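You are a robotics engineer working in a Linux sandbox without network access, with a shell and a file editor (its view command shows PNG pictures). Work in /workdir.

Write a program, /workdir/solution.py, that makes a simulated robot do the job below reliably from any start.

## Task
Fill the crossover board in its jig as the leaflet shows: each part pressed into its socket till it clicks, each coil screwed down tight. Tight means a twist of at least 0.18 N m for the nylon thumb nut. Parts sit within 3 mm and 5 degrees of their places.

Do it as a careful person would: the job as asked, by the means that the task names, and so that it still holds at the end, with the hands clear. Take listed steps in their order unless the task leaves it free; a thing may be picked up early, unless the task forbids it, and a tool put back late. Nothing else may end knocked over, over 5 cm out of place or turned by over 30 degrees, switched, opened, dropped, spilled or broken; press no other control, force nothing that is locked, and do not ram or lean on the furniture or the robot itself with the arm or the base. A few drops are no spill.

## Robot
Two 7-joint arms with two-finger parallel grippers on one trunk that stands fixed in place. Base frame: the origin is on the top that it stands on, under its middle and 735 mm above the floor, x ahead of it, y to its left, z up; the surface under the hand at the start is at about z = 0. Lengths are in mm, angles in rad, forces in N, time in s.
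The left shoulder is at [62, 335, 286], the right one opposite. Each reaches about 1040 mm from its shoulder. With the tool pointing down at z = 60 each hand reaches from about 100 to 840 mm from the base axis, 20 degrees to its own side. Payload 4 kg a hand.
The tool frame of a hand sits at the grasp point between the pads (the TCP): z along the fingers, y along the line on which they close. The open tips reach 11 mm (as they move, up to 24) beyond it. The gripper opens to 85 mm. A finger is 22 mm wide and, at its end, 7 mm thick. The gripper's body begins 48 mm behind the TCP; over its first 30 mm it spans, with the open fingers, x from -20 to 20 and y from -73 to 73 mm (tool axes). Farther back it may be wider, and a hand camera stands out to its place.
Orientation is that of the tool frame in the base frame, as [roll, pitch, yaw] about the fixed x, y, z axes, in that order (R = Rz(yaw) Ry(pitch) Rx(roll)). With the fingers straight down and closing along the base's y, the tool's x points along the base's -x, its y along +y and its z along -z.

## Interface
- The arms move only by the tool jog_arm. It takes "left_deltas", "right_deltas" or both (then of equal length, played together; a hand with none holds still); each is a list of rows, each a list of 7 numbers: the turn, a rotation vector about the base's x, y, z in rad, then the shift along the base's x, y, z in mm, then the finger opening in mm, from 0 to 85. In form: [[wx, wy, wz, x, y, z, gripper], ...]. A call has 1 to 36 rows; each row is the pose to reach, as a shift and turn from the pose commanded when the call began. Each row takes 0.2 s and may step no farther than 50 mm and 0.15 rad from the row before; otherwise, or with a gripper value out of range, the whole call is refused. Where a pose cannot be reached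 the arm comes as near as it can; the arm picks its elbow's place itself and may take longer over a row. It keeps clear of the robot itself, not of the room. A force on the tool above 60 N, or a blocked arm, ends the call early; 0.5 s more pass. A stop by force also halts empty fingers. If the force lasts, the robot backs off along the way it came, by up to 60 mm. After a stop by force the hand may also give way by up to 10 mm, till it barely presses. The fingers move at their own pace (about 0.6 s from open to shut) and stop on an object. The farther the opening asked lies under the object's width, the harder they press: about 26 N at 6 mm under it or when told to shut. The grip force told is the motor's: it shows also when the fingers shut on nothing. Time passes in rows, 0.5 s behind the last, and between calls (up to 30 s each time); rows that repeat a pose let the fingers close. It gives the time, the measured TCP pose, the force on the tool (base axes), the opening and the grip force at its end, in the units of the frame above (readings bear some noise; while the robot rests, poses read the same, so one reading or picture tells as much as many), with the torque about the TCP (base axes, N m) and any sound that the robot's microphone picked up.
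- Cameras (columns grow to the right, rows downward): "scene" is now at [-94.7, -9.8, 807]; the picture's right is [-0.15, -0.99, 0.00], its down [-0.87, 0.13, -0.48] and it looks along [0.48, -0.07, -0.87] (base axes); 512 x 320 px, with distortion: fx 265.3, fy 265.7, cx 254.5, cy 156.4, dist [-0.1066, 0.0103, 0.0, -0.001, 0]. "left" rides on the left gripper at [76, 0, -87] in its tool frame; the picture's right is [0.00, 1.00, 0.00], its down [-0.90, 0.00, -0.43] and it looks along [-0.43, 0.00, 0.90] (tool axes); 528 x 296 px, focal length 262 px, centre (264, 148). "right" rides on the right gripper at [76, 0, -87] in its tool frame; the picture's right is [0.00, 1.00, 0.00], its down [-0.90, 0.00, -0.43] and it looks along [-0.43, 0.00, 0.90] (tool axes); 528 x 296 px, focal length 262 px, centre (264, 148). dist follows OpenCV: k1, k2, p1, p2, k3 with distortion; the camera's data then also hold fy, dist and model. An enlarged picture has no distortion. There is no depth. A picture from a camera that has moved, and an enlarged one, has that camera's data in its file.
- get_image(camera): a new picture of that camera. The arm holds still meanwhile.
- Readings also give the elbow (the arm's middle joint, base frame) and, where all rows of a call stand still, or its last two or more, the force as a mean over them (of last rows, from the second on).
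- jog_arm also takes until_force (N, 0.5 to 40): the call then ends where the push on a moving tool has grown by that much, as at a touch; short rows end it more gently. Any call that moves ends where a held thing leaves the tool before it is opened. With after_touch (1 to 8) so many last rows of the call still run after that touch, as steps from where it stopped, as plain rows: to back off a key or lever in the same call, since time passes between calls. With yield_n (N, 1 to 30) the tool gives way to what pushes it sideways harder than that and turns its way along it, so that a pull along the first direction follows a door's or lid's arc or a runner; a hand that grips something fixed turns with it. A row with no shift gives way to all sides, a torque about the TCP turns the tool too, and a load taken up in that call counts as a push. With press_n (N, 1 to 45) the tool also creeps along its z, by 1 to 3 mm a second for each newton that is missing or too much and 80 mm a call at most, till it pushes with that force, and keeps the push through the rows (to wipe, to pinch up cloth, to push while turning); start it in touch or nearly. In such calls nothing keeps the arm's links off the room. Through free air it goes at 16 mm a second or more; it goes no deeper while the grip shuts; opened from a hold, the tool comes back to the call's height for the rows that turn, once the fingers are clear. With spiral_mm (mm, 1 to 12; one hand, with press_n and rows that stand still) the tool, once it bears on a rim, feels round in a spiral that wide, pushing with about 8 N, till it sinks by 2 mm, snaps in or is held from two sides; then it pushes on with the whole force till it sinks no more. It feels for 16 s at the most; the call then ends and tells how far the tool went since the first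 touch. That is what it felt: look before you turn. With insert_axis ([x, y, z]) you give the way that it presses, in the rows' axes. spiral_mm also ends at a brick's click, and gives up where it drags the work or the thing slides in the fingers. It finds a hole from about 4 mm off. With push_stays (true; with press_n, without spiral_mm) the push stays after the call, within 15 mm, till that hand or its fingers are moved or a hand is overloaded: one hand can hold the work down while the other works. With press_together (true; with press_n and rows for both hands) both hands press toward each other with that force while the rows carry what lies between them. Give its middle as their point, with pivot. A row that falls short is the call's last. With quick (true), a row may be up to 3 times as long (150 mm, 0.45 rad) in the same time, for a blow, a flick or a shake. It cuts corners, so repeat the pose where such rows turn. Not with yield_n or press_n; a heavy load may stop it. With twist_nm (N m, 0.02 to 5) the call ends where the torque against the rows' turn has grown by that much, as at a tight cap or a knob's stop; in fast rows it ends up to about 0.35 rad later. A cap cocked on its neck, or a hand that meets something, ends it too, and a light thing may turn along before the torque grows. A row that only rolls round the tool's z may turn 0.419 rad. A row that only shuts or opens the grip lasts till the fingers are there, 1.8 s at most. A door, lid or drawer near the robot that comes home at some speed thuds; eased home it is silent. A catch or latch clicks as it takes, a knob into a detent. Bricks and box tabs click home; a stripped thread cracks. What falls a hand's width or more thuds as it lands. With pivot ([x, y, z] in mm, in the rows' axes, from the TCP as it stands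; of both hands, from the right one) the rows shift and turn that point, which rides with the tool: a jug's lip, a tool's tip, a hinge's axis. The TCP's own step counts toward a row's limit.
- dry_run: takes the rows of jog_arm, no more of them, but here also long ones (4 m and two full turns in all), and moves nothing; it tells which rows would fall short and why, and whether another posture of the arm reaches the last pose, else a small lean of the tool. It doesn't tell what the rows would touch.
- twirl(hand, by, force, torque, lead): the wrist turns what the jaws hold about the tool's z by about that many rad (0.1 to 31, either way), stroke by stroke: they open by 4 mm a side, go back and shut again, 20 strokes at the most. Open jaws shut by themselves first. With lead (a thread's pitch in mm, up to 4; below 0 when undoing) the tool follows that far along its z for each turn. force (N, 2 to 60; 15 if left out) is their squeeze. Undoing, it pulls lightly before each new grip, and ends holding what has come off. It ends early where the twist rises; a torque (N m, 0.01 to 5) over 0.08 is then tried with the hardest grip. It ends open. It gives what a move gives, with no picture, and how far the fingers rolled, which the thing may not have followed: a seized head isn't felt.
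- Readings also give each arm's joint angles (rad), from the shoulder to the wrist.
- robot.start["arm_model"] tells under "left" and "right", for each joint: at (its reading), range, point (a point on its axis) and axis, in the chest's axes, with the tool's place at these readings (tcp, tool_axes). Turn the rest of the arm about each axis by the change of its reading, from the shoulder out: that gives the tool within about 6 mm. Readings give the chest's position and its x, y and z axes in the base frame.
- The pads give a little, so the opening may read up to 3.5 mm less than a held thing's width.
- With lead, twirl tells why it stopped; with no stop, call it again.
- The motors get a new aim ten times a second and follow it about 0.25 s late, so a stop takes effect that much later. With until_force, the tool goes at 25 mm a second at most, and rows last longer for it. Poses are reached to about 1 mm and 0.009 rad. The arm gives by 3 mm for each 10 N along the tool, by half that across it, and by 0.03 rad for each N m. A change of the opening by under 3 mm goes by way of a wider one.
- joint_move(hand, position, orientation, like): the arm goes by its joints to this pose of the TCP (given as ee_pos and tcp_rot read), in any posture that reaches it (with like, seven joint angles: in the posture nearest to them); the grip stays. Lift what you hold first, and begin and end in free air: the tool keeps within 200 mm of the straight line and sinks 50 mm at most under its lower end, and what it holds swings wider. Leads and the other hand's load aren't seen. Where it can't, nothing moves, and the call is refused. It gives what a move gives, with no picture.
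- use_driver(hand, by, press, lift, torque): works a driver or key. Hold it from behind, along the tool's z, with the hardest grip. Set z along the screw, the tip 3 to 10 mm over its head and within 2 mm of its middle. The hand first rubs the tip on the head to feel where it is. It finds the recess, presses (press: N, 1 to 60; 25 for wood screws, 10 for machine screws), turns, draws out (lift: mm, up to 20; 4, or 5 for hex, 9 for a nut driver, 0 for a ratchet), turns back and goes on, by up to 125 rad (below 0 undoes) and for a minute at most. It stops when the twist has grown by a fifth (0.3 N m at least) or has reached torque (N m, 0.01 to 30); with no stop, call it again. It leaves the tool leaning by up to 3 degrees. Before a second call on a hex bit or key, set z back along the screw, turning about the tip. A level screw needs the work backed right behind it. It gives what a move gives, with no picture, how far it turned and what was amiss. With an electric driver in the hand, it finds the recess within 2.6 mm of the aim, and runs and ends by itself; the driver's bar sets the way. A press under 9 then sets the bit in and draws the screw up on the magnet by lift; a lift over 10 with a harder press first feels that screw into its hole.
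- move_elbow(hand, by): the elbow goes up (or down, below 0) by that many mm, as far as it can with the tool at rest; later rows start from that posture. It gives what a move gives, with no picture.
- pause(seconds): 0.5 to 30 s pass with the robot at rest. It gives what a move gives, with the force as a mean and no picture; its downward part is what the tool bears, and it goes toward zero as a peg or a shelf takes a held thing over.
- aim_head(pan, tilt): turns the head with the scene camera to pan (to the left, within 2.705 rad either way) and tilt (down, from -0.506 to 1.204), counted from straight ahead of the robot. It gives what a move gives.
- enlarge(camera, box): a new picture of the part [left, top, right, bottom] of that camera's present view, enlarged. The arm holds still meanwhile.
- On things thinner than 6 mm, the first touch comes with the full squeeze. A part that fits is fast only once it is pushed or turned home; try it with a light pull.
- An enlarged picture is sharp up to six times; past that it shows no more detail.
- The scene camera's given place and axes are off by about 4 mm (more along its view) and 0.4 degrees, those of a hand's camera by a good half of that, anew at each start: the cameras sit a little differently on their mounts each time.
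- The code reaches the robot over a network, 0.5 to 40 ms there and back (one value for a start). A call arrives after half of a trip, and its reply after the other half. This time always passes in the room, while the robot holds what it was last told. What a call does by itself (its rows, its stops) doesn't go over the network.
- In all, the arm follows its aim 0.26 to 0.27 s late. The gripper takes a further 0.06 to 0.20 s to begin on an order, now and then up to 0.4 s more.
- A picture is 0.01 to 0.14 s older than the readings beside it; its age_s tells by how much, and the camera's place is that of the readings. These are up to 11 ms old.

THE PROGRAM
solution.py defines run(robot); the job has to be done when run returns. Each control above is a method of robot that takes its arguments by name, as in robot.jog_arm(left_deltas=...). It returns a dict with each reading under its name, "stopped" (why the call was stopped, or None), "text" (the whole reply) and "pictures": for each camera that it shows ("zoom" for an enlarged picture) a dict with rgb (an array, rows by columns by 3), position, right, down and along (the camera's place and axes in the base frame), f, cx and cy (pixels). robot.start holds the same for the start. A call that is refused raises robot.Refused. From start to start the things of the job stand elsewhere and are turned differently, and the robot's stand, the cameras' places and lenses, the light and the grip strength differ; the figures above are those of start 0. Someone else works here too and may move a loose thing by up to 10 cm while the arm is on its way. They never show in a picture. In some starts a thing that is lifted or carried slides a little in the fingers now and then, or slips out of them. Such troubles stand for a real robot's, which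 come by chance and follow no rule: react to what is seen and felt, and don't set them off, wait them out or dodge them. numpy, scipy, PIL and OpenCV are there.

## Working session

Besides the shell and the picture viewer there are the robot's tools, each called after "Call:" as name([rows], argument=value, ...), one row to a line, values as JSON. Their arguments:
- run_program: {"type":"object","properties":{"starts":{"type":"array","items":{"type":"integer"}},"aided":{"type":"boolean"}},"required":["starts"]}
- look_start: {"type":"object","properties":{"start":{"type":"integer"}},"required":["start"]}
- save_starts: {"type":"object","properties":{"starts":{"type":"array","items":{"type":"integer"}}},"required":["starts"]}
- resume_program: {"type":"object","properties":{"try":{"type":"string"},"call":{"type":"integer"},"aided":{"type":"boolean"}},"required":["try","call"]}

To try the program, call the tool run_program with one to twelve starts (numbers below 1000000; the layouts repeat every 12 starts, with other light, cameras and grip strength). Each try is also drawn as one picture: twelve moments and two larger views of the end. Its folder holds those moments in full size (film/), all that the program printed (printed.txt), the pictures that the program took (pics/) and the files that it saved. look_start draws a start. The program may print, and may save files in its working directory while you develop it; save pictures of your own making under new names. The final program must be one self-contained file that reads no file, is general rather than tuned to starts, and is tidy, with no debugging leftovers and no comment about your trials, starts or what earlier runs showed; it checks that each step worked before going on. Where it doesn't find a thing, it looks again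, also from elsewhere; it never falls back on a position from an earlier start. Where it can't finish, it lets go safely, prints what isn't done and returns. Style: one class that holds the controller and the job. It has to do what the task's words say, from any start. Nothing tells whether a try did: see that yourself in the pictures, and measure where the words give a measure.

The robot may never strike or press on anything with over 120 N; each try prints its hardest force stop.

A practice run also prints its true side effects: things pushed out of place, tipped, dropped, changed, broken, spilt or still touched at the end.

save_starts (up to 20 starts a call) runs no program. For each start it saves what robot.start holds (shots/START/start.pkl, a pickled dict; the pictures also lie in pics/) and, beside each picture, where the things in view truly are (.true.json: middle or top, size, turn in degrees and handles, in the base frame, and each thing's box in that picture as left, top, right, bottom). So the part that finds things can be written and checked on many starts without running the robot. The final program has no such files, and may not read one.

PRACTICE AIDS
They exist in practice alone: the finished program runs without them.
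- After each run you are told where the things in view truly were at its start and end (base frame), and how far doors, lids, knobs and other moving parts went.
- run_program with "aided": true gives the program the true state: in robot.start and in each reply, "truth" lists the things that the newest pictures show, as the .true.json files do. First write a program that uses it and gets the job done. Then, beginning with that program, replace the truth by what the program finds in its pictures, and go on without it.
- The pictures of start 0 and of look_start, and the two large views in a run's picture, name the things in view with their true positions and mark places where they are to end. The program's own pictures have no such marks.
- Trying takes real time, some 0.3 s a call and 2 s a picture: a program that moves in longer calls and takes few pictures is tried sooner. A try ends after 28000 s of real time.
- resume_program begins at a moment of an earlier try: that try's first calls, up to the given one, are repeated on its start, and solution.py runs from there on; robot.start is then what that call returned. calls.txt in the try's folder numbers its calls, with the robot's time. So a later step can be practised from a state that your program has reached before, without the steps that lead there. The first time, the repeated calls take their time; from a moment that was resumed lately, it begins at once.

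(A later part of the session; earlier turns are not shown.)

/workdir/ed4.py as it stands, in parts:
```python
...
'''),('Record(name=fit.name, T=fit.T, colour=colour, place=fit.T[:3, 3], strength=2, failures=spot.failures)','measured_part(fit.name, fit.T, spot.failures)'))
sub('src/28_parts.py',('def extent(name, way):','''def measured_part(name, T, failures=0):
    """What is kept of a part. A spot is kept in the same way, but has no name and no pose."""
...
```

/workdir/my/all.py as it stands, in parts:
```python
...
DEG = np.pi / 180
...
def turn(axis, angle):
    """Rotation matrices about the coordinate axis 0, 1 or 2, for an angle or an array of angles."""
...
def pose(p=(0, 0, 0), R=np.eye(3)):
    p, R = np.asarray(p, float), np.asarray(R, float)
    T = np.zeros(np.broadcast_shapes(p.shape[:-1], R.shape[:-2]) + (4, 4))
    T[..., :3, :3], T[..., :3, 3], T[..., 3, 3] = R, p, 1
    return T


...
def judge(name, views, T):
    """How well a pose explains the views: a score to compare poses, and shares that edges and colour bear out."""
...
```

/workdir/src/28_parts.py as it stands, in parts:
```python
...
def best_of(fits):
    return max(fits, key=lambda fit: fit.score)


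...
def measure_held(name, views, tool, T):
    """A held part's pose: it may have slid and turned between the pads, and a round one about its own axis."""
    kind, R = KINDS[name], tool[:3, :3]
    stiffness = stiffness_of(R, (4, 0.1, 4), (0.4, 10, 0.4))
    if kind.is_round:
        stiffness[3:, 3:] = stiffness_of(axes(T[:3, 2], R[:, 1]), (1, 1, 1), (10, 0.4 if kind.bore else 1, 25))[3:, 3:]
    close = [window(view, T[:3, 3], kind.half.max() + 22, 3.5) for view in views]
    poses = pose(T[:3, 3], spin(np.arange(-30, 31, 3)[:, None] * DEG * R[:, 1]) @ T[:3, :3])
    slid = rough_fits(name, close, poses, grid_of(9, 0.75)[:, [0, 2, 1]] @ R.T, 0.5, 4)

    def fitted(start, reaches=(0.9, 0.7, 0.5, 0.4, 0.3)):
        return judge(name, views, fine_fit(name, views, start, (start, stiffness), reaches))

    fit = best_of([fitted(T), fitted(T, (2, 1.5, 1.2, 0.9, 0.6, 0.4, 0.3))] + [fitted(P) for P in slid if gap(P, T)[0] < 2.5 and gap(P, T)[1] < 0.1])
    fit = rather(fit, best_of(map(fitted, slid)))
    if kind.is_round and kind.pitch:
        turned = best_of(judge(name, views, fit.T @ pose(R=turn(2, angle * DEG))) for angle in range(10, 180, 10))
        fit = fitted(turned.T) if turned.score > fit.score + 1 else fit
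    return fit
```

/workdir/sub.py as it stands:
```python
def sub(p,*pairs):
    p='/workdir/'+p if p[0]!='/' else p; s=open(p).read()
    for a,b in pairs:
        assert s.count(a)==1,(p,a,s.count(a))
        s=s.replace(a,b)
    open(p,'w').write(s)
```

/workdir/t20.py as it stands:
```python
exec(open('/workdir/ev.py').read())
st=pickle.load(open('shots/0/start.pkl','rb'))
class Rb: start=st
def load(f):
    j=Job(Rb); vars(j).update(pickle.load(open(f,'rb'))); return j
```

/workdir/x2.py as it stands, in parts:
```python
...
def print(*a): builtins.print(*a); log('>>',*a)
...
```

```bash
cd /workdir && cat src/50_robot.py src/52_find.py
```

```text
# ---------------------------------------------------------------- the controller and the job

class Job:
    """Drives the robot through the job. A step that fails raises RuntimeError and is tried anew."""

    def __init__(self, robot):
        self.robot, self.now = robot, robot.start
        self.arms = {hand: arm_of(robot.start["arm_model"][hand], robot.start["chest position"]) for hand in HANDS}
        self.grip = dict.fromkeys(HANDS, 85)
        self.load = dict.fromkeys(HANDS)
        self.mounts = {"left": HAND_CAMERA, "right": HAND_CAMERA, "scene": np.eye(4)}
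        self.board = self.leaflet = self.head = self.last_stud = None
        self.trunk = trunk_solids(self.arms.values())
        self.fixtures, self.things, self.mounted, self.leads, self.failed_grips, self.to_do = [], [], [], [], [], []
        self.has_dropped = self.has_moved = False
        self.chance = np.random.default_rng(0)

    # ------------------------------------------------------------ readings

    def call(self, control, **arguments):
        try:
            reply = getattr(self.robot, control)(**arguments)
        except self.robot.Refused as refusal:
            raise RuntimeError(f"{control} was refused: {refusal}") from None
        if "left_ee_pos" in reply:
            self.now = reply
        self.has_moved = control not in ("pause", "enlarge")
        for hand, load in self.load.items():
            let_slip = hand + "_deltas" in arguments and "left the tool" in (reply.get("stopped") or "")
            if load and (let_slip or self.now[hand + "_opening"] < self.grip[hand] + 2.5):
                self.miss(self.load_pose(hand)[:3, 3])
                self.load[hand] = None
                raise RuntimeError(f"the {load.name} slipped out of the {hand} hand")
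        return reply

    def miss(self, place):
        """Note that a part has fallen down here, to be looked for."""
        self.leads.append(place * [1, 1, 0])
        self.has_dropped = True

    def tool(self, hand):
        return pose(self.now[hand + "_ee_pos"], Rotation.from_euler("xyz", self.now[hand + "_tcp_rot"]).as_matrix())

    def joints(self, hand):
        return np.array(self.now[hand + "_joint angles"])

    def opening(self, hand):
        return min(85, max(0, round(self.now[hand + "_opening"])))

    def load_pose(self, hand):
        return self.tool(hand) @ self.load[hand].T

    def present_grip(self, hand):
        return Record(T=inverse(self.load[hand].T), width=self.load[hand].width)

    # ------------------------------------------------------------ what is in the way

    def arm_solids(self, hand):
        return limb_solids(forward(self.arms[hand], self.joints(hand))[0]) + moved(self.tool(hand), hand_solids(self.opening(hand)))

    def load_solids(self, hand):
        return part_solids(self.load[hand].name, self.load_pose(hand)) if self.load[hand] else []

    def standing_solids(self):
        """The trunk, the board as filled so far, what stands round it, and the desk to the right of the bench."""
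        solids = self.trunk + [s for thing in self.fixtures + self.mounted for s in part_solids(thing.name, thing.T)]
        if self.board is not None:
            solids += board_solids(self.board) + [block((-600, 600), (-BENCH_HALF_WIDTH - 30, -1200), (-20, 200), self.board)]
        return solids + (leaflet_solids(self.leaflet) if self.leaflet is not None else [])

    def obstacles(self, without=None):
        solids = self.standing_solids()
        for thing in self.things:
            if thing is not without:
                radius = 32 if thing.colour == "coil" else 21
                solids += part_solids(thing.name, thing.T) if thing.name else [solid(pose(thing.place), (radius, radius, 12), True)]
        return solids

    def room(self, hand, poses, solids, opening=None, load=None):
        """The least room for the hand at these poses: of its fingers and load, and of all behind them less a margin."""
        fingers, body = hand_skin(self.grip[hand] if opening is None else opening)
        if load:
            fingers = np.vstack([fingers] + [skin(s, 9) for s in part_solids(load.name, load.T)])
        return min(clearance(solids, placed(poses, fingers), floor=-3).min(), clearance(solids, placed(poses, body), 26).min() - 6)

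    def limb_room(self, hand, q, solids):
        places = forward(self.arms[hand], q)[0]
        others = [s for s in solids if np.linalg.norm(s.T[:2, 3] - self.arms[hand].base[:2]) > 1]
        return clearance(others, limb_points(places), 100).min() - LIMB_RADIUS

    def is_free(self, hand, poses, solids, opening, margin):
        """Whether the hand reaches these poses, with this much room and with its arm clear."""
        q, strain = posture(self.arms[hand], poses)
        return np.isfinite(strain).all() and self.room(hand, poses, solids, opening) > margin and self.limb_room(hand, q, solids) > 10

    # ------------------------------------------------------------ moving

    def rows(self, hand, path, openings=None):
        T = self.tool(hand)
        turns = spin_of(path[:, :3, :3] @ T[:3, :3].T)
        for before, vector in zip(turns, turns[1:]):
            if np.linalg.norm(vector - before) > np.pi:
                vector -= 2 * np.pi * unit(vector)
        return np.c_[turns, path[:, :3, 3] - T[:3, 3], openings or [self.grip[hand]] * len(path)].tolist()

    def jog(self, hand, path, openings=None, **options):
        """Run through up to 36 poses. Unless the options ask for a stop, one is a failure."""
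        reply = self.call("jog_arm", **{hand + "_deltas": self.rows(hand, np.asarray(path), openings)}, **options)
        if "left the tool" in (reply["stopped"] or ""):
            return self.jog(hand, path, openings, **options)
        if reply["stopped"] and not options:
            raise RuntimeError(f"the {hand} hand was stopped: {reply['stopped']}")
        return reply

    def slide(self, hand, T, step=40.0, **options):
        return self.jog(hand, straight(self.tool(hand), T, step)[:36], **options)

    def settle(self, hand, T, within=0.45):
        """Go straight to a pose nearby and correct what is amiss."""
        for _ in range(4):
            self.jog(hand, [*straight(self.tool(hand), T, 20), T])
            distance, angle = gap(self.tool(hand), T)
            if distance < within and angle < within / 50:
                return
        if distance > 2 + within:
            raise RuntimeError(f"the {hand} hand doesn't reach its pose")

    def set_grip(self, hand, opening):
        self.grip[hand] = int(np.clip(round(opening), 0, 85))
        return self.jog(hand, [self.tool(hand)])

    def falls_short(self, hand, path):
        return f"{hand} hand would fall short" in self.call("dry_run", **{hand + "_deltas": self.rows(hand, path)})

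    def raise_elbow(self, hand):
        arm = self.arms[hand]
        q, strain = posture(arm, self.tool(hand))
        sag = forward(arm, q)[0][3, 2] - forward(arm, self.joints(hand))[0][3, 2]
        if np.isfinite(strain) and sag > 14:
            self.call("move_elbow", hand=hand, by=float(sag))

    def route(self, hand, stations):
        """Joint angles and tool poses, a row apart, on the way by the joints through these poses."""
        arm, start = self.arms[hand], self.tool(hand)
        goals, strain = posture(arm, np.array(stations))
        if not np.isfinite(strain).all():
            return None
        here, strain = posture(arm, start)
        here = here if np.isfinite(strain) and abs(here[6] - self.joints(hand)[6]) < 2 else self.joints(hand)
        q = np.vstack([np.linspace(a, b, 600) for a, b in zip([here, *goals], goals)])
        T = forward(arm, q)[1]
        effort = np.maximum(np.linalg.norm(np.diff(T[:, :3, 3], axis=0), axis=1) / 40,
                            np.linalg.norm(spin_of(T[1:, :3, :3] @ np.swapaxes(T[:-1, :3, :3], 1, 2)), axis=1) / 0.12).cumsum()
        picks = np.searchsorted(effort, np.linspace(0, effort[-1], int(effort[-1]) + 2)[1:-1])
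        return np.vstack([q[picks], goals[-1:]]), np.concatenate([T[picks], stations[-1][None]])

    def detours(self, hand, ends):
        """Lists of stations between two poses: first the plain ways, then ways by chance points near both ends."""
        for height, hub in DETOURS:
            up, over = ([shifted(T, (height - T[2, 3]) * Z)] if height > T[2, 3] + 5 else [] for T in ends)
            yield up + ([self.outward(hand, *hub)] if hub else []) + over
        for _ in range(400):
            yield list(shifted(ends, self.chance.uniform((-1, -1, 0), 1, (2, 3)) * self.chance.uniform(60, 260, (2, 1))))

    def travel(self, hand, goal):
        """Go to a pose through free air, over what is in the way."""
        ends, solids = np.array([self.tool(hand), goal]), self.obstacles() + self.arm_solids(other(hand)) + self.load_solids(other(hand))

        def leeway(q, poses):
            return min(self.room(hand, poses, solids, load=self.load[hand]), self.limb_room(hand, q, solids) + 8)

        at_ends, room, way = leeway(posture(self.arms[hand], ends)[0], ends), -np.inf, None
        for k, stations in enumerate(self.detours(hand, ends)):
            if (route := self.route(hand, stations + [goal])) and (found := leeway(*route)) > room:
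                room, way = found, route
            if room >= min(14 if k < 8 else 6 if k < 200 else 3, at_ends - 0.5):
                break
        if room < min(3, at_ends - 3):
            raise RuntimeError(f"the {hand} hand finds no free way")
        self.follow(hand, *way)

    def follow(self, hand, q, path):
        while len(path):
            count = min(len(path), 36)
            while count and self.falls_short(hand, path[:count]):
                count //= 2
            if count:
                self.jog(hand, path[:count])
            else:
                count = min(len(path), 6)
                T = path[count - 1]
                self.call("joint_move", hand=hand, position=T[:3, 3].tolist(), like=q[count - 1].tolist(),
                          orientation=Rotation.from_matrix(T[:3, :3]).as_euler("xyz").tolist())
            self.raise_elbow(hand)
            q, path = q[count:], path[count:]

    def outward(self, hand, bearing, reach, height):
        """The pose with the tool down at a bearing from the shoulder, counted toward the hand's own side."""
        R = turn(2, bearing * DEG * (1 if hand == "left" else -1))
        return pose(self.arms[hand].base * [1, 1, 0] + R @ [reach, 0, height], R @ axes(-Z, X))

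    def rest_pose(self, hand):
        return self.outward(hand, 66, 400, 300)

    def resting_solids(self, hand):
        q, _ = posture(self.arms[hand], self.rest_pose(hand))
        return limb_solids(forward(self.arms[hand], q)[0]) + moved(self.rest_pose(hand), hand_solids(85))

    def park(self, hand):
        if gap(self.tool(hand), self.rest_pose(hand))[0] > 20:
            self.travel(hand, self.rest_pose(hand))

    # ------------------------------------------------------------ pictures

    def picture(self, camera, box):
        """An enlarged picture. It is a little older than the readings, so the arms first come to rest."""
        if self.has_moved:
            self.call("pause", seconds=0.5)
        shot = self.call("enlarge", camera=camera, box=[int(round(edge)) for edge in box])["pictures"]["zoom"]
        if camera == "scene":
            given = self.head = pose(shot["position"], axes(shot["along"], shot["right"]))
            blinds = self.trunk + self.arm_solids("left") + self.arm_solids("right")
        else:
            given = self.tool(camera)
            blinds = moved(given, finger_solids(self.opening(camera))) + self.arm_solids(other(camera)) + self.trunk
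        return new_view(shot["rgb"], shot["f"], (shot["cx"], shot["cy"]), given @ self.mounts[camera], blinds)

    def close_up(self, camera, point, span):
        """An enlarged picture that shows about this many mm from left to right round a point."""
        shot = self.robot.start["pictures"][camera]
        T = self.tool(camera) @ self.mounts[camera] if camera in HANDS else self.head
        whole, size = new_view(None, shot["f"], (shot["cx"], shot["cy"]), T), np.array(shot["rgb"].shape[1::-1])
        half = size / 2 * np.clip(span * pixels_per_mm(whole, point) / size[0], 1 / 6, 1)
        middle = np.clip(project(whole, point), half, size - half)
        return self.picture(camera, [*(middle - half), *(middle + half)])

    def viewpoint(self, hand, point, distance, slant, views=(), without=None, twist=0):
        """An easy, free pose from which the hand's camera sees a point at about this slant, and not as these views do."""
        mount, solids = self.mounts[hand], self.obstacles(without) + self.resting_solids(other(hand))
        R = np.repeat(LOOKING_DOWN, len(SIGHT_LINES), axis=0)
        sight = (R @ mount[:3, :3] @ np.tile(SIGHT_LINES, (len(LOOKING_DOWN), 1))[..., None])[..., 0]
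        eyes = point - distance * sight
        poses = pose(eyes - R @ mount[:3, 3], R)
        q, cost = posture(self.arms[hand], poses)
        cost += 3 * np.abs(np.arccos(-sight[:, 2]) - slant * DEG) + 0.5 * np.abs(q - self.joints(hand)).max(1) + 2 * (1 + R[:, 2, 2])
        for view in views:
            cost += 5 * np.maximum(40 * DEG - np.arccos(np.clip(sight @ unit(point - view.T[:3, 3]), -1, 1)), 0)
            cost += 4 * np.maximum(twist * DEG - np.arccos(np.clip(R[:, :, 1] @ view.T[:3, 0], -1, 1)), 0)
        halo = np.broadcast_to(point + 12 * np.array([X, -X, Y, -Y, 0 * X]) + 6 * Z, (len(eyes), 5, 3))
        screens = [s for s in solids if 0 < distance_to([s], point) < distance]
        cost += hidden(screens, halo, eyes[:, None]) @ [0.7, 0.7, 0.7, 0.7, 4] + np.linalg.norm(point - self.arms[hand].shoulder) / 250
        for k in np.argsort(cost)[:min(400, np.isfinite(cost).sum())]:
            if self.room(hand, poses[k], solids) > 16 and self.limb_room(hand, q[k], solids) > 20:
                return Record(hand=hand, T=poses[k], cost=cost[k])
        return Record(hand=None, T=None, cost=np.inf)

    def look(self, hand, point, distance, slant, span, views=(), without=None, twist=0):
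        viewpoint = self.viewpoint(hand, point, distance, slant, views, without, twist)
        if viewpoint.T is None:
            raise RuntimeError(f"the {hand} camera has no view of {np.round(point)}")
        self.travel(hand, viewpoint.T)
        return self.close_up(hand, point, span)

    # ------------------------------------------------------------ finding things

    def scene_plan(self):
        """The bench as the head sees it, with the arms swung aside."""
        for hand in HANDS:
            self.park(hand)
        middle = -170 if self.board is None else self.board[1, 3]
        self.call("aim_head", pan=float(middle / 1700), tilt=1.1)
        tiles = [self.picture("scene", (x, y, x + 184, y + 115)) for y in (102, 35, 170) for x in (164, 0, 328)]
        return plan_view(tiles, (-120, 780), (middle - 650, middle + 650), 10)

    def note_standing(self, plan):
        """Note the leaflet, the racks and the cartons."""
        covered = silhouette(plan, plan.blinds + board_solids(self.board))
        if self.leaflet is None:
            self.leaflet = find_leaflet(plan, covered)
        if self.leaflet is not None:
            plan.blinds += leaflet_solids(self.leaflet)
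        for found in find_wooden(plan, covered | silhouette(plan, plan.blinds)):
            same = [old for old in self.fixtures if gap(old.T, found.T)[0] < 100]
            if self.on_bench(found.T[:3, 3])[0] and all(found.score > old.score for old in same):
                self.fixtures = [old for old in self.fixtures if not any(old is s for s in same)] + [found]

    def on_bench(self, places):
        local = np.abs(placed(inverse(self.board), np.reshape(places, (-1, 3))))
        return (local[:, 1] < BENCH_HALF_WIDTH - 15) & (local[:, 0] < 375)

    def on_board(self, place):
        return distance_to(board_solids(self.board)[:1], place * [1, 1, 0]) < 8

    def things_near(self, place, radius):
        """The loose parts and spots round a place, the nearest first."""
        distances = [np.linalg.norm((thing.place - place)[:2]) for thing in self.things]
        return [self.things[k] for k in np.argsort(distances) if distances[k] < radius]

    def in_the_open(self, places, margin=0.0):
        """Whether places lie on the bench and not under the leaflet, in a carton or in the robot."""
        solids = self.trunk + [s for thing in self.fixtures if thing.name == "carton" for s in part_solids(thing.name, thing.T)]
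        if self.leaflet is not None:
            solids.append(block(*np.stack([LEAFLET.min(0), LEAFLET.max(0)], 1), self.leaflet))
        return self.on_bench(places) & (distance_to(solids, np.reshape(places, (-1, 3))) > margin)

    def note_spots(self, plan, places):
        """Note the spots that may be loose parts. Tells at which of these places one would have been seen."""
        solids = plan.blinds + board_solids(self.board)[1 if self.has_dropped else 0:] + (leaflet_solids(self.leaflet) if self.leaflet is not None else [])
        solids += [s for thing in self.fixtures + self.mounted if thing.name != "rack" and not (self.has_dropped and "coil" in thing.name)
                   for s in part_solids(thing.name, thing.T)]
        covered = cv2.dilate(silhouette(plan, solids).astype(np.uint8), np.ones((5, 5))) > 0
        for spot in spots_in(plan, covered):
            same = [thing for thing in self.things + self.mounted if set(names_for(thing.colour)) & set(names_for(spot.colour))
                    and np.linalg.norm((thing.place - spot.place)[:2]) < (26 if spot.colour == "coil" else 17)]
            for thing in same:
                thing.strength = max(thing.strength, spot.strength)
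            if not same and self.in_the_open(spot.place)[0]:
                self.things.append(spot)
        seen = cv2.erode((plan.seen & ~covered).astype(np.uint8), np.ones((15, 15)), borderValue=0)
        return sample(seen, project(plan, places)[None])[0] > 0

    def find_the_board(self):
        """Find the board, and learn from its rings how the cameras sit."""
        plan = self.scene_plan()
        self.board = find_board(plan)
        if self.board is None:
            raise RuntimeError("the board isn't in sight")
        self.note_standing(plan)
        middle = placed(self.board, [(-20, 0, 0)])[0]
        views = {"scene": [self.close_up("scene", middle, 380)]}
        for hand in HANDS:
            self.park(other(hand))
            views[hand] = []
            for _ in range(3):
                views[hand].append(self.look(hand, middle, 240, 27, 290, views[hand], twist=75))
        sightings = [(camera, view, find_rings(view, self.board)) for camera in views for view in views[camera]]
        if any(sum(np.isfinite(rings[:, 0]).sum() > 7 for camera, _, rings in sightings if camera == hand) < 2 for hand in HANDS):
            raise RuntimeError("the sockets aren't in sight")
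        self.board, corrections = calibrate(sightings, self.board)
        self.mounts = {camera: mount @ corrections[camera] for camera, mount in self.mounts.items()}
        self.leaflet, self.fixtures = None, []

    def survey(self, everywhere=False):
        """Look over the bench with the head, and with the hands where the head doesn't see, or everywhere."""
        places = placed(self.board, [(x, y, 10 - SOCKET_LEVEL) for x in range(-330, 210, 15) for y in range(-540, 541, 15)])
        plan = self.scene_plan()
        self.note_standing(plan)
        places = places[self.in_the_open(places, 25) & (distance_to(board_solids(self.board), places) > 25)]
        unseen = places[~self.note_spots(plan, places) | everywhere]
        for _ in range(12 if everywhere else 3):
            near = np.linalg.norm(unseen[:, None] - unseen, axis=-1) < 150
            if not len(unseen) or near.sum(1).max() < 45:
                break
            cluster = near[near.sum(1).argmax()]
            seen = self.scan(unseen[cluster].mean(0), unseen)
            unseen = unseen[~seen & ~cluster] if seen[cluster].mean() < 0.5 else unseen[~seen]

    def scan(self, point, places=np.zeros((1, 3)), distance=390):
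        """Look for things round a point with a hand's camera. Tells which of these places it saw."""
        hand = self.looking_hand(point, distance, 0)
        if not hand:
            return np.zeros(len(places), bool)
        self.park(other(hand))
        self.travel(hand, self.viewpoint(hand, point, distance, 0).T)
        tiles = [self.picture(hand, (x, y, x + 300, y + 168)) for y in (0, 128) for x in (0, 228)]
        plan = plan_view(tiles, *((middle - 0.8 * distance, middle + 0.8 * distance) for middle in point[:2]), 10)
        self.note_standing(plan)
        return self.note_spots(plan, places)

    def looking_hand(self, point, distance, slant, without=None):
        """The empty hand that has the easiest view of a point, or None."""
        viewpoints = [self.viewpoint(hand, point, distance, slant, without=without) for hand in HANDS if not self.load[hand]]
        return min(viewpoints, key=lambda viewpoint: viewpoint.cost).hand if viewpoints else None

    def forget(self, thing):
        self.things = [kept for kept in self.things if kept is not thing]

    def levels_at(self, place):
        """The heights of the surfaces on which a part near this place may lie."""
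        tops = [(part_solids(rack.name, rack.T)[0], 2 * rack.T[2, 3]) for rack in self.fixtures if rack.name == "rack"]
        tops += [(board_solids(self.board)[0], level) for level in (SOCKET_LEVEL - SOCKET_HEIGHT, SOCKET_LEVEL)]
        tops += [(part_solids(coil.name, coil.T)[0], coil.T[2, 3] + KINDS[coil.name].half[2]) for coil in self.mounted if "coil" in coil.name]
        depths = [(-distance_to([solid(s.T, s.half + 99 * Z)], place), level) for s, level in tops]
        return [0] * all(depth < 15 for depth, _ in depths) + [level for depth, level in depths if depth > -5]

    def examine(self, spot):
        """Look at a spot from two sides, and from two more if in doubt. It becomes a measured part, or is forgotten."""
        hand, views = self.looking_hand(spot.place, 200, 22, spot), []
        spot.strength -= 1
        if not hand or spot.strength < -2:
            return self.forget(spot)
        self.park(other(hand))
        taken = [part_solids(thing.name, thing.T)[0] for thing in self.things + self.mounted if thing.name]
        for slant, least in ((22, 0.38), (35, 0.3)):
            for _ in range(2):
                views.append(self.look(hand, spot.place, 200, slant, 175 if spot.colour == "coil" else 135, views, spot))
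                views[-1].blinds += self.standing_solids()
            fits = identify(views, spot, self.levels_at(spot.place), taken)
            sound = [fit for fit in fits if fit.quality > least and fit.score > 42]
            if len(sound) == len(fits):
                break
        self.forget(spot)
        for fit in sound:
            colour = KINDS[fit.name].colour
            for thing in self.things:
                explained = thing.colour in ("white", "grey", colour) or colour == "coil"
                if not thing.name and explained and distance_to(part_solids(fit.name, fit.T), thing.place) < 2:
                    self.forget(thing)
            self.things.append(measured_part(fit.name, fit.T, spot.failures))
```

```bash
cd /workdir && cat t47.py t48.py x2.py
```

```text
exec(open('/workdir/t20.py').read())
from multiprocessing import Pool
def one(f):
    d=pickle.load(open(f,'rb')); n=d['name']
    if not KINDS[n].pitch: return None
    V=[unpack(v) for v in d['views']]; T=d['T']; a=judge(n,V,T)
    angles=range(0,180,10) if KINDS[n].is_round else (0,)
    b=best_of(judge(n,V,T@pose(R=turn(0,np.pi)@turn(2,x*DEG))) for x in angles)
    return n,len(V),round(b.score-a.score,1),round(a.pins,2),round(b.pins,2),f[5:]
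if __name__=='__main__':
    R=[r for r in Pool(2).map(one,sorted(glob.glob('runs/02[25]_start*/d*_held.pkl'))) if r]
    for n in KINDS:
        for k in (2,3):
            r=sorted([x for x in R if x[0]==n and x[1]==k],key=lambda x:-x[2])
            if r: print(n,k,len(r),'median',r[len(r)//2][2:5],'top',[x[2:] if x[2]>0 else x[2:5] for x in r[:4]])
exec(open('/workdir/t20.py').read())
def parts(giver,width,taker,thickness):
    tests = ((giver, width, taker, thickness), (giver, width, backed(taker, [0, 10, 25, 55]), thickness + 8),(taker, thickness, backed(giver, [0, 10, 25, 55]), width + 9))
    return [[round(float(clearance(hand_solids(round(so)), placed(inverse(s) @ m, hand_skin(round(o))[p]), 30, -np.inf).min()),1) for s,so,m,o in tests] for p in (0,1)]
for s,t,w in ((55,1720,32),(59,2025,21),(62,1477,32)):
    f=sorted(glob.glob(f'runs/025_start{s}/d*_held.pkl'),key=lambda f:abs(float(f.split('/d')[1][:6])-t))[0]; d=pickle.load(open(f,'rb')); n=d['name']; th,h=2*KINDS[n].half[1:]
    for T in (d['prior'],d['T']):
        g=inverse(T)@d['tool']; print(s,n,[round(25/o.cost,1) for o in takeovers(n,g,w)],[round(25/o.cost,1) for o in takeovers(n,g,w,1.2,4.5)],[round(25/o.cost,1) for o in takeovers(n,g,w,1.0,5.5)])
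        for roll in (0,np.pi): print('   ',[parts(g,w,pose((h/2-c+tip_reach(th))*Z,turn(2,roll)@axes(-Z,X)),th) for c in (6.5,10)])


import pickle, time, traceback, resource, os, builtins
np.set_printoptions(precision=2,suppress=True,linewidth=200)
LOG=open('log.txt','w',buffering=1)
def log(*a): builtins.print(*a,file=LOG)
def print(*a): builtins.print(*a); log('>>',*a)
def pack(v): return dict(png=cv2.imencode('.png',v.rgb)[1],f=v.f,centre=v.centre,T=v.T,blinds=[(s.T,s.half,s.is_round) for s in v.blinds])
def dump(tag,views,**k): pickle.dump(dict(k,views=[pack(v) for v in views]),open(f"d{J.now['time']:06.1f}_{tag}.pkl",'wb'))
def delta(A,B): D=inverse(A)@B; return f"d{D[:3,3]} r{spin_of(D[:3,:3])/DEG}"
def fs(f): return f"{f.name} q{f.quality:.2f} s{f.score:.0f} c{f.colour:.2f} w{f.seen:.0f}"
_mh,_id,_judge=measure_held,identify,judge
def measure_held(name,views,tool,T,*a):
    f=_mh(name,views,tool,T,*a); log('    held',fs(f),len(views),'vs prior (tool)',tool[:3,:3].T@(f.T-T)[:3,3],tool[:3,:3].T@spin_of(f.T[:3,:3]@T[:3,:3].T)/DEG,J.err(f)); dump('held',views,name=name,tool=tool,prior=T,T=f.T,truth=J.truth); return f
def identify(views,spot,levels,taken):
    F=_id(views,spot,levels,taken); log(f"  {J.now['time']:.0f} examine",spot.colour,spot.place.round(),levels,[fs(f)+f' {f.T[:3,3].round(1)} up{f.T[2,:3].round(1)}' for f in F])
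    if spot.failures or not F or min(f.quality for f in F)<.5: dump('exam',views,spot=vars(spot),fits=[vars(f) for f in F],levels=levels,truth=J.truth)
    return F
class Dbg(Job):
    t0=time.time(); counts={}; truth=None; n=0; lastviews=[]
    def err(self,f):
        if not self.truth: return ''
        c=placed(f.T,[(0,0,-3 if KINDS[f.name].pitch else 0)])[0]; d=min((c-t['centre'] for t in self.truth if 'centre' in t),key=np.linalg.norm,default=np.full(3,99))
        return f'ERR{d}' if np.linalg.norm(d)<15 else ''
    def call(self,control,**a):
        t=time.time(); s0=self.now['time']; Dbg.n+=1
        try: r=super().call(control,**a)
        finally: c=self.counts.setdefault(control,[0,0,0]); c[0]+=1; c[1]+=time.time()-t; c[2]+=self.now['time']-s0
        extra=[x for x in r['text'].split('\n') if x and not x.startswith(('left','right','time','chest','head','truth','stops so far'))] if control in('jog_arm','twirl','joint_move','move_elbow') else []
        opts={k:v for k,v in a.items() if not k.endswith('deltas')}
        if extra or control in('joint_move','twirl') or 'press_n' in a:
            h=a.get('hand') or [k[:-7] for k in a if k.endswith('deltas')][0]
            log(f"    {self.now['time']:.0f} #{Dbg.n} {control} {h} {opts if control!='joint_move' else ''} F{r[h+'_contact_force']} p{r[h+'_ee_pos']} op{r[h+'_opening']}",[e[:170] for e in extra])
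        t=r.get('truth')
        if t: Dbg.truth=t['things'] if isinstance(t,dict) else t
        return r
    def travel(self,hand,goal):
        try: return super().travel(hand,goal)
        except RuntimeError as e:
            if 'free way' in str(e): pickle.dump(dict({k:v for k,v in vars(self).items() if k not in('robot','now')},now={k:v for k,v in self.now.items() if k!='pictures'},args=(hand,goal)),open(f'way{self.now["time"]:04.0f}.pkl','wb'))
            raise
    def close_up(self,*a):
        v=super().close_up(*a); Dbg.lastviews=Dbg.lastviews[-1:]+[v]; return v
    def pick_up(self,t,g):
        T=t.T; name=t.name; log(f"  {self.now['time']:.0f} #{Dbg.n} pick {name} {g.hand} {t.place.round()} c{g.cost:.1f} tilt{np.degrees(np.arccos(-(T@g.T)[2,2])):.0f} play{(g.opening-g.width)/2:.0f} {'XYZ'[np.abs(g.T[:3,1]).argmax()]} grip{g.T[:3,3]} z{g.T[:3,2]}")
        try: super().pick_up(t,g)
        except RuntimeError: dump('pick',Dbg.lastviews[-1:],name=name,T=T,truth=self.truth); raise
    def come_in(self,h,goal):
        try: super().come_in(h,goal)
        finally: log('    in',h,delta(goal,self.tool(h)))
    def close_on(self,h,l,w):
        try: super().close_on(h,l,w)
        finally: log('    closed',h,w,self.now[h+'_opening'],self.now[h+'_gripper_force'],self.now[h+'_contact_force'])
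    def height_over(self,h,part):
        z=super().height_over(h,part); log('    height',delta(part,self.load_pose(h)),self.now[h+'_contact_force']); return z
    def has_slid(self,h):
        l=self.load[h]; s=super().has_slid(h); v=Dbg.lastviews[-1]; log('    slid',s,delta(l.seen_at,self.load_in_own_view(h,v)),'own-vs-all',delta(l.T,l.seen_at)); dump('hover',[v],name=l.name,T=self.load_pose(h),tool=self.tool(h),seen_at=l.seen_at,truth=self.truth); return s
    def stands_out(self,h,name,part):
        z=super().stands_out(h,name,part); log('    stands_out',z,self.err(Record(name=name,T=part))); dump('seat',Dbg.lastviews[-1:],name=name,T=part,truth=self.truth); return z
    def set_aside(self,h):
        log(f"  {self.now['time']:.0f} set_aside",h,self.load[h].name); super().set_aside(h); log('    at',self.things[-1].place)
    def scan(self,p,*a):
        n=len(self.things); r=super().scan(p,*a); log(f"  {self.now['time']:.0f} scan",p.round(),[(t.colour,t.place[:2].round().tolist()) for t in self.things[n:]]); return r
    def note_spots(self,plan,p):
        cv2.imwrite(f'plan{self.now["time"]:04.0f}.jpg',plan.rgb[:,:,::-1]); return super().note_spots(plan,p)
    def save(self,tag): pickle.dump({k:v for k,v in vars(self).items() if k not in('robot','now')},open(tag,'wb'))
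    def install(self,name,T):
        log(f"{self.now['time']:.0f} #{Dbg.n} real{time.time()-self.t0:.0f} INSTALL {name} {T[:3,3].round()}"); self.save(f'state{Dbg.n:04d}.pkl')
        try: super().install(name,T)
        except (RuntimeError,LookupError) as e:
            log('   ',[f.name for f in traceback.extract_tb(e.__traceback__)[1:]]); raise
        except Exception as e:
            log(traceback.format_exc()); raise RuntimeError(f'BUG {e!r}')
    def attempt(self,a,*b,tries=8): return super().attempt(a,*b,tries=min(tries,TRIES))
    def photos(self):
        for name,x,y,a in SOCKETS:
            if 'terminal' in name and any(t.name==name and abs(placed(inverse(self.board),[t.T[:3,3]])[0,1]-y)<5 for t in self.mounted):
                p=placed(self.board,[(x,y,8)])[0]; h=self.looking_hand(p,200,35); self.park(other(h)); V=[]
                for sx in (-1,1): V.append(self.look(h,p,200,35,120,[Record(T=pose(p+200*unit(d))) for d in ((0,1,1.4),(0,-1,1.4),(-sx,0,1.4),(-sx,1,2),(-sx,-1,2),(0,0,1))]))
                dump('term',V,name=name,T=self.board@pose((x,y,8.5),turn(2,90*DEG)),truth=self.truth)
    def steps(self):
        S=super().steps(); return PICK(self,S)
TRIES=8
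PHOTOS=False
def PICK(j,S): return S
def run(robot):
    global J
    J=Dbg(robot)
    try:
        J.run()
        if PHOTOS: J.photos()
    except Exception: print(traceback.format_exc())
    log({k:np.round(v).astype(int).tolist() for k,v in J.counts.items()}); print('sim',J.now['time'],'real',round(time.time()-J.t0),'cpu',round(time.process_time()),'MB',resource.getrusage(0).ru_maxrss//1000)
```

```bash
cd /workdir && cp -r src src_ctx9 && cat > e90.py <<'EOF'
from ed1 import *
sub('src/28_parts.py', ('''    if kind.is_round and kind.pitch:
        turned = best_of(judge(name, views, fit.T @ pose(R=turn(2, angle * DEG))) for angle in range(10, 180, 10))
        fit = fitted(turned.T) if turned.score > fit.score + 1 else fit
    return fit
''', '''    rolls = turn(2, np.arange(0, 180, 10 if kind.is_round else 180) * DEG)
    for turns, lead in ((rolls, 1), (turn(0, np.pi) @ rolls, 5)) if kind.pitch else ():
        turned = best_of(judge(name, views, P) for P in fit.T @ pose(R=turns))
        fit = fitted(turned.T) if turned.score > fit.score + lead else fit
    return fit
'''),
('''"""A held part's pose: it may have slid and turned between the pads, and a round one about its own axis."""''',
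 '''"""A held part's pose. It may have slid and turned between the pads, and its pins may stand elsewhere than was thought."""'''))
EOF
python e90.py && cat src/*.py > /tmp/s.py && cat > t50.py <<'EOF'
import ast,sys,collections,builtins
src=open('/tmp/s.py').read(); tree=ast.parse(src)
loads=collections.Counter(n.id for n in ast.walk(tree) if isinstance(n,ast.Name) and isinstance(n.ctx,ast.Load))
attrs=collections.Counter(n.attr for n in ast.walk(tree) if isinstance(n,ast.Attribute) and isinstance(n.ctx,ast.Load))
top=set()
for n in tree.body:
    if isinstance(n,(ast.FunctionDef,ast.ClassDef)): top.add(n.name)
    elif isinstance(n,ast.Assign): top|={m.id for t in n.targets for m in ast.walk(t) if isinstance(m,ast.Name)}
    elif isinstance(n,(ast.Import,ast.ImportFrom)): top|={(a.asname or a.name) for a in n.names}
print('unused top',[t for t in top if not loads[t]])
cls=[n for n in tree.body if isinstance(n,ast.ClassDef)][0]
print('unused methods',[f.name for f in cls.body if isinstance(f,ast.FunctionDef) and not attrs[f.name]])
print('unused attrs',{n.attr for n in ast.walk(tree) if isinstance(n,ast.Attribute) and isinstance(n.ctx,ast.Store) and not attrs[n.attr]})
print('unused record fields',{k.arg for n in ast.walk(tree) if isinstance(n,ast.Call) and getattr(n.func,'id','')=='Record' for k in n.keywords if not attrs[k.arg]})
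for f in [n for n in tree.body+cls.body if isinstance(n,ast.FunctionDef)]:
    st={n.id for n in ast.walk(f) if isinstance(n,ast.Name) and isinstance(n.ctx,ast.Store)}|{a.arg for a in ast.walk(f) if isinstance(a,ast.arg)}|{n.name for n in ast.walk(f) if isinstance(n,ast.FunctionDef) and n is not f}|{n.name for n in ast.walk(f) if isinstance(n,ast.ExceptHandler) and n.name}
    ld={n.id for n in ast.walk(f) if isinstance(n,ast.Name) and isinstance(n.ctx,ast.Load)}
    if st-ld-{'_','self'}: print(f.name,'unused',st-ld-{'_','self'})
    if u:=ld-st-top-set(dir(builtins)): print(f.name,'undefined',u)
    if s:=st&top: print(f.name,'shadows',s)
L=src.split('\n'); print(len(L),'lines; >140:',sum(len(l)>140 for l in L),'>130:',sum(len(l)>130 for l in L),'>120:',sum(len(l)>120 for l in L))
EOF
python t50.py; cat src/25_colour.py src/27_scene.py
```

```text
unused top ['run']
unused methods ['__init__']
unused attrs set()
unused record fields set()
clearance shadows {'extent'}
rough_fits shadows {'other'}
patches_of unused {'count', 'plan'}
find_wooden shadows {'other'}
2069 lines; >140: 13 >130: 43 >120: 93


# ---------------------------------------------------------------- finding things by their colours

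def new_view(rgb, f, centre, T, blinds=()):
    return Record(rgb=rgb, f=f, centre=np.array(centre, float), T=T, blinds=list(blinds), tensor=None, colours=None)


def plan_view(views, x, y, level, scale=1.0):
    """Views taken from one place, joined and redrawn as if the camera looked straight down."""
    eye = views[0].T[:3, 3]
    plan = new_view(None, scale * (eye[2] - level), scale * np.array([y[1] - eye[1], x[1] - eye[0]]),
                    pose(eye, axes(-Z, -Y)), views[0].blinds)
    points = on_level(plan, np.stack(np.meshgrid(*(np.arange(int(scale * np.ptp(r))) for r in (y, x))), -1), level)
    points = points.astype(np.float32)
    rgb, depth = np.zeros(points.shape, np.float32), np.zeros(points.shape[:2], np.float32)
    for view in views:
        pixels = project(view, points)
        inside = np.minimum(pixels, np.array(view.rgb.shape[1::-1]) - 1 - pixels).min(-1)
        shrink = pixels_per_mm(view, points.mean((0, 1))) / scale
        tile = sample(cv2.GaussianBlur(view.rgb, (0, 0), max(0.1, 0.4 * (shrink - 1))), pixels).astype(np.float32) + 1
        shared = (inside > 2) & (depth > 2)
        if shared.sum() > 500:
            tile *= np.median(rgb[shared] / tile[shared], axis=0)
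        rgb[inside > depth] = tile[inside > depth]
        depth = np.maximum(depth, inside)
    plan.rgb, plan.seen = np.clip(rgb, 0, 255).astype(np.uint8), depth > 1
    plan.rgb[~plan.seen] = np.median(plan.rgb[plan.seen], axis=0) if plan.seen.any() else 100
    return plan


def silhouette(view, solids):
    """The pixels that these solids cover."""
    mask = np.zeros(view.rgb.shape[:2], np.uint8)
    for s in solids:
        points = skin(s, s.half[0] / 2 if s.is_round else 2 * s.half.max())
        points = points[(points - view.T[:3, 3]) @ view.T[:3, 2] > 10]
        if len(points) > 2:
            pixels = np.clip(project(view, points), -20000, 20000)
            cv2.fillConvexPoly(mask, cv2.convexHull(np.rint(pixels).astype(np.int32)), 1)
    return mask > 0


def colour_map(view, colour):
    """Where a picture has a colour, from 0 to 1. White, grey and black are told against the table."""
    if view.colours is None:
        rgb = cv2.GaussianBlur(view.rgb.astype(np.float32) / 255, (0, 0), 0.7) + 0.004
        hue, saturation, value = cv2.split(cv2.cvtColor(rgb, cv2.COLOR_RGB2HSV))
        plain = (saturation < 0.35) & (value > 0.05) & ~silhouette(view, view.blinds)
        table = np.median(rgb[plain], axis=0) if plain.mean() > 0.05 else np.full(3, 0.4, np.float32)
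        hue, saturation, value = cv2.split(cv2.cvtColor(rgb * (table.mean() / table * TABLE_TINT) ** 0.8, cv2.COLOR_RGB2HSV))
        step = max(1, round(4 * view.f / abs(view.T[2, 3])))
        coarse = np.where(plain, np.maximum(value, 0.5 * table.max()), table.max())[::step, ::step]
        ground = cv2.medianBlur(np.clip(coarse * 255, 1, 255).astype(np.uint8), 29) / np.float32(255)
        light = value / cv2.resize(ground, value.shape[::-1])
        maps = {name: ((hue - low) % 360 < (high - low) % 360) & (least < saturation) & (saturation <= most) & (light > 0.22)
                for name, (low, high, least, most) in HUES.items()}
        maps["white"] = (saturation < 0.25) & (value > np.minimum(1.5 * value / light, 0.95))
        maps["black"] = (saturation * light < 0.25) * np.clip(3 - 5 * light, 0, 1)
        maps["table"] = (saturation < 0.3) & (light > 0.35) & (light < 1.25)
        maps["coil"] = np.maximum(maps["black"], maps["orange"])
        maps["grey"] = (saturation < 0.25) * np.clip(3 * light - 2.2, 0, 1)
        view.colours = {name: (255 * np.float32(m)).astype(np.uint8) for name, m in maps.items()}
    return view.colours[colour] / np.float32(255)


def peaks_of(image, least, apart):
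    """The pixels of an image's local maxima, the highest first."""
    rows, columns = np.nonzero((image >= cv2.dilate(image, np.ones((5, 5)))) & (image > least))
    found = []
    for k in np.argsort(-image[rows, columns]):
        if all(np.hypot(columns[k] - u, rows[k] - v) > apart for u, v in found):
            found.append((columns[k], rows[k]))
    return found


def enclosure(plan, free, near, far):
    """From how many sides sharp edges, between two distances away, face each pixel."""
    tensor, total = cv2.resize(edge_tensor(plan), None, fx=0.5, fy=0.5, interpolation=cv2.INTER_AREA), 0
    free = cv2.resize(cv2.erode(free.astype(np.uint8), np.ones((5, 5))), tensor.shape[1::-1])
    offsets = 2 * np.stack(np.meshgrid(*[np.arange(-(far // 2) - 1, far // 2 + 2)] * 2), -1)
    for normal in turn(2, np.arange(6) * 30 * DEG)[:, :2, 0].astype(np.float32):
        edges = cv2.GaussianBlur(np.clip(edge_strength(tensor, normal) - 0.25, 0, 1), (0, 0), 0.7)
        edges = np.where(free, edges, 0.45).astype(np.float32)
        for way in (normal, -normal):
            out, across = offsets @ way, offsets @ [way[1], -way[0]]
            ray = ((near <= out) & (out <= far) & (np.abs(across) < 3)).astype(np.uint8)
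            total = total + cv2.dilate(edges, ray, borderType=cv2.BORDER_REPLICATE)
    return cv2.resize(cv2.GaussianBlur(total / 12, (0, 0), 1), plan.rgb.shape[1::-1])


def spots_in(plan, covered):
    """Spots of a part's size in a plan view at one pixel to the mm: colour, place and strength."""
    free, spots = plan.seen & ~covered, []
    taken = np.zeros(free.shape, np.uint8)
    small, large = enclosure(plan, free, 4, 19), enclosure(plan, free, 14, 36)
    for colour in ("black", "yellow", "blue", "red", "green", "orange", "white", "grey"):
        mask, coil = colour_map(plan, colour) * free * (taken == 0), colour == "black"
        strength = cv2.GaussianBlur(mask, (0, 0), 11 if coil else 5) * (large if coil else small)
        if colour == "grey":
            others = cv2.GaussianBlur(np.maximum(taken, colour_map(plan, "wood")), (0, 0), 7)
            strength = small * np.clip(2 * cv2.GaussianBlur(mask, (0, 0), 4), 0, 1) * np.clip(1.1 - 2.2 * others, 0, 1)
        lone = cv2.blur(mask, (91, 91)) < (1 if colour == "grey" else 0.75 if coil else 0.3)
        for u, v in peaks_of(strength * lone, 0.55 if colour == "grey" else 0.4 if coil else 0.3, 34 if coil else 21):
            place = on_level(plan, (u, v), 20 if coil else 10)
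            spots.append(Record(name=None, colour="coil" if coil else colour, place=place, strength=float(strength[v, u]), failures=0))
            own = colour_map(plan, "coil") + colour_map(plan, "wood") if coil else colour_map(plan, colour)
            own = cv2.dilate(cv2.morphologyEx((own > 0.5).astype(np.uint8), cv2.MORPH_CLOSE, np.ones((9, 9))), np.ones((5, 5)))
            taken |= cv2.circle(np.zeros_like(taken), (int(u), int(v)), 42 if coil else 24, 1, -1) & own
    return spots


def patches_of(plan, mask, least):
    """The connected patches of a mask that have at least so many pixels, the largest first."""
    mask = cv2.morphologyEx(mask.astype(np.uint8), cv2.MORPH_CLOSE, np.ones((7, 7)))
    count, labels, stats, _ = cv2.connectedComponentsWithStats(cv2.morphologyEx(mask, cv2.MORPH_OPEN, np.ones((9, 9))))
    return [labels == k for k in 1 + np.argsort(-stats[1:, cv2.CC_STAT_AREA]) if stats[k, cv2.CC_STAT_AREA] >= least]


def fit_silhouette(plan, corners, evidence, place, angles):
    """The pose on the table at which a convex body with these corners covers the most evidence."""
    sums = np.pad(np.cumsum(evidence, axis=1), ((0, 0), (1, 0))).astype(np.float32)
    rows = np.arange(len(sums), dtype=float)

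    def standing(v):
        return pose((v[0], v[1], place[2]), turn(2, v[2] / 150))

    def lack(v):
        hull = cv2.convexHull(project(plan, placed(standing(v), corners)).astype(np.float32))[:, 0]
        a, b = hull, np.roll(hull, 1, axis=0)
        share = (rows[:, None] - a[:, 1]) / (b[:, 1] - a[:, 1] + 1e-6)
        cross = np.where((share >= 0) & (share <= 1), a[:, 0] + share * (b[:, 0] - a[:, 0]), np.nan)
        hit = np.isfinite(cross).any(1)
        if not hit.any():
            return 0.0
        ends = np.stack([np.nanmin(cross[hit], 1), np.nanmax(cross[hit], 1)], 1) + 0.5
        return -float(np.diff(sample(sums, np.stack([ends, rows[hit, None] + 0 * ends], -1))).sum())

    starts = [np.array([place[0], place[1], 150 * angle]) for angle in angles]
    fits = [minimize(lack, v, method="Nelder-Mead", options=dict(initial_simplex=v + 20 * np.eye(4, 3), xatol=0.3, fatol=5))
            for v in starts]
    return standing(min(fits, key=lambda fit: fit.fun).x)


def patch_place(plan, patch, level):
    """The middle of a patch, and the direction across its longer side."""
    middle, size, angle = cv2.minAreaRect(np.argwhere(patch)[:, ::-1].astype(np.float32))
    angle = -(angle + 90 * (size[0] < size[1])) * DEG
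    return on_level(plan, middle, level), (angle + np.pi / 2) % np.pi - np.pi / 2


# ---------------------------------------------------------------- the board and what stands round it

def board_solids(T):
    """The board with its sockets and studs, and the cleats of its jig."""
    floor, face = -SOCKET_LEVEL, -SOCKET_HEIGHT
    solids = [block((-74, 94), (-139, 139), (floor, face), T)]
    for (outer, inward), side in product(((-87, 1), (107, -1)), (1, -1)):
        solids += [block((outer, outer + 40 * inward), (139 * side, 152 * side), (floor, floor + 9), T),
                   block((outer, outer + 13 * inward), (112 * side, 152 * side), (floor, floor + 9), T)]
    for name, x, y, angle in SOCKETS:
        length, width = KINDS[name].pitch / 2 + 4.5, KINDS[name].half[1].clip(4, 6)
        solids.append(block((-length, length), (-width, width), (face, 0), T @ pose((x, y, 0), turn(2, angle * DEG))))
    for name, x, y in STUDS:
        solids.append(block((x - 3, x + 3), (y - 3, y + 3), (face, face + 2 * KINDS[name].half[2] + STUD_EXCESS), T, True))
    return solids


def leaflet_solids(T):
    """The two leaves of the tent that the leaflet forms."""
    front, back, ridge = LEAFLET[::2]
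    return [solid(T @ pose((foot + ridge) * [0.5, 0, 0.5], axes(ridge - foot, X)), (3, -foot[1], np.linalg.norm(ridge - foot) / 2))
            for foot in (front, back)]


def find_board(plan):
    """The board's rough pose, or None."""
    teal = colour_map(plan, "teal")
    for patch in patches_of(plan, teal > 0.5, 25000):
        middle, angle = patch_place(plan, patch, SOCKET_LEVEL - SOCKET_HEIGHT)
        corners = np.array(list(product((-70, 90), (-135, 135), [-SOCKET_HEIGHT])), float)
        return fit_silhouette(plan, corners, 2 * np.float32(patch) - 1, middle + [-10, 0, SOCKET_HEIGHT], [angle])
    return None


def find_leaflet(plan, covered):
    """The leaflet's pose, or None: it is the large bright patch beyond the board."""
    value = plan.rgb.min(-1)
    free = plan.seen & ~covered
    bright = (value > np.sqrt(np.prod(np.percentile(value[free], (55, 98))))) & free
    bright = cv2.morphologyEx(bright.astype(np.uint8), cv2.MORPH_OPEN, np.ones((3, 3)))
    for patch in patches_of(plan, cv2.morphologyEx(bright, cv2.MORPH_CLOSE, np.ones((13, 13))), 25000):
        rows, columns = np.nonzero(patch)
        if rows.min() < 10:
            filled = cv2.fillConvexPoly(np.zeros(patch.shape, np.float32), cv2.convexHull(np.c_[columns, rows]), 1)
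            low = rows > rows.max() - 50
            foot = on_level(plan, (np.mean(np.percentile(columns[low], (1, 99))), rows.max()), 0)
            return fit_silhouette(plan, LEAFLET, (2 * filled - 1) * free, foot + [96, 0, 0], [-0.1, 0.1])
    return None


def find_wooden(plan, covered):
    """The racks and cartons in a plan view, each with the evidence for it."""
    wood = cv2.morphologyEx(colour_map(plan, "wood") * (plan.seen & ~covered), cv2.MORPH_CLOSE, np.ones((9, 9)))
    depth = cv2.distanceTransform(np.pad(wood > 0.5, 1).astype(np.uint8), cv2.DIST_L2, 3)[1:-1, 1:-1]
    found = []
    for u, v in peaks_of(cv2.GaussianBlur(depth, (0, 0), 9), 30, 130):
        name = "carton" if depth[v, u] > 66 else "rack"
        height = KINDS[name].half[2]
        middle = np.r_[on_level(plan, (u, v), 1.4 * height)[:2], height]
        if any(distance_to(part_solids(other.name, other.T), middle) < 20 for other in found):
            continue
        coarse, fine = (window(plan, middle, 270, scale) for scale in (0.5, 1))
        poses = pose(middle, turn(2, np.arange(-45, 46, 3) * DEG))
        fits = [judge(name, [fine], lying_fit(name, [fine], T, (6, 5, 4, 3, 2, 1.5)))
                for T in rough_fits(name, [coarse], poses, grid_of(64, 4), 3, 3)]
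        best = max(fits, key=lambda fit: fit.score)
        if best.edges > (0.42 if name == "carton" else 0.55) and best.colour > 0.4:
            found.append(Record(name=name, T=best.T, score=best.score))
    return found


def ring_places():
    return np.vstack([placed(pose((x, y, 0), turn(2, angle * DEG)), np.outer((-0.5, 0.5), KINDS[name].pitch * X))
                      for name, x, y, angle in SOCKETS])


def find_rings(view, board):
    """The pixels of the sockets' gold rings, near where the board's rough pose puts them; nan if not seen."""
    rings, scale, corner = ring_places(), 4, np.array([-90, -160])
    grid = np.stack(np.meshgrid(*(c + np.arange(n * scale) / scale for c, n in zip(corner, (140, 320))), [0]), -1)
    points = placed(board, grid.reshape(-1, 3)).reshape(grid.shape[:2] + (3,))
    gold = cv2.remap(view.rgb @ np.float32([0.5, 0.5, -0.7]), project(view, points).astype(np.float32), None, cv2.INTER_CUBIC)
    radius = np.hypot(*np.meshgrid(*[np.arange(-13, 14) / scale] * 2))
    match = cv2.matchTemplate(gold, np.float32(np.exp(-((radius - 1.9) / 0.7) ** 2)), cv2.TM_CCOEFF_NORMED)
    match = np.pad(match, 13)
    loose, reach, best = cv2.dilate(np.maximum(match, 0) ** 2, np.ones((7, 7))), 22 * scale, (0, None)
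    for angle in np.arange(-3, 3.1, 0.5) * DEG:
        at = np.rint(((rings @ turn(2, angle).T)[:, :2] - corner) * scale).astype(int)
        total = sum(loose[v - reach:v + reach, u - reach:u + reach] for u, v in at)
        _, score, _, shift = cv2.minMaxLoc(cv2.blur(total, (5, 5)))
        best = max(best, (score, at + shift - reach), key=lambda pair: pair[0])
    pixels = np.full((len(rings), 2), np.nan)
    for k, (u, v) in enumerate(best[1] if best[0] > 4 else ()):
        _, score, _, (i, j) = cv2.minMaxLoc(match[v - 7:v + 8, u - 7:u + 8])
        if score > 0.6 and 0 < min(i, j) and max(i, j) < 14:
            u, v = u + i - 7, v + j - 7
            fine = [(a - c) / (2 * (a + c - 2 * b)) for a, b, c in (match[v, u - 1:u + 2], match[v - 1:v + 2, u])]
            pixels[k] = project(view, placed(board, [np.r_[corner + np.add((u, v), fine) / scale, 0]]))[0]
    pixels[hidden(view.blinds, placed(board, rings), view.T[:3, 3], 4)] = np.nan
    return pixels


def nudged(T, v):
    """A pose shifted by v[:3] and turned by v[3:] thousandths of a rad, in its own frame."""
    return T @ pose(v[:3], spin(v[3:] / 1000))


def calibrate(sightings, board):
    """The board's pose and how each camera is off its given place, from sightings (camera, view, ring pixels)."""
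    cameras, rings = sorted({camera for camera, _, _ in sightings}), ring_places()
    board = pose(np.r_[board[:2, 3], SOCKET_LEVEL], board[:3, :3])
    spread = np.vstack([[30, 30, 0.15, 1, 1, 50]] + [[3, 3, 3, 5, 5, 5]] * len(cameras) + [[0.12] * 3 + [0.5] * 3] * len(sightings))

    def misses(x):
        x, result = x.reshape(-1, 6), [x / spread.ravel()]
        points = placed(nudged(board, x[0]), rings)
        for (camera, view, pixels), jitter in zip(sightings, x[1 + len(cameras):]):
            T = nudged(nudged(view.T, x[1 + cameras.index(camera)]), jitter)
            result.append(np.nan_to_num(project(Record(T=T, f=view.f, centre=view.centre), points) - pixels).ravel() / 0.08)
        return np.concatenate(result)

    x = np.zeros(spread.size)
    for loss in ("linear", "soft_l1"):
        x = least_squares(misses, x, loss=loss, f_scale=2, x_scale=spread.ravel(), ftol=1e-4).x
    x = x.reshape(-1, 6)
    return nudged(board, x[0]), {camera: nudged(np.eye(4), v) for camera, v in zip(cameras, x[1:])}
```

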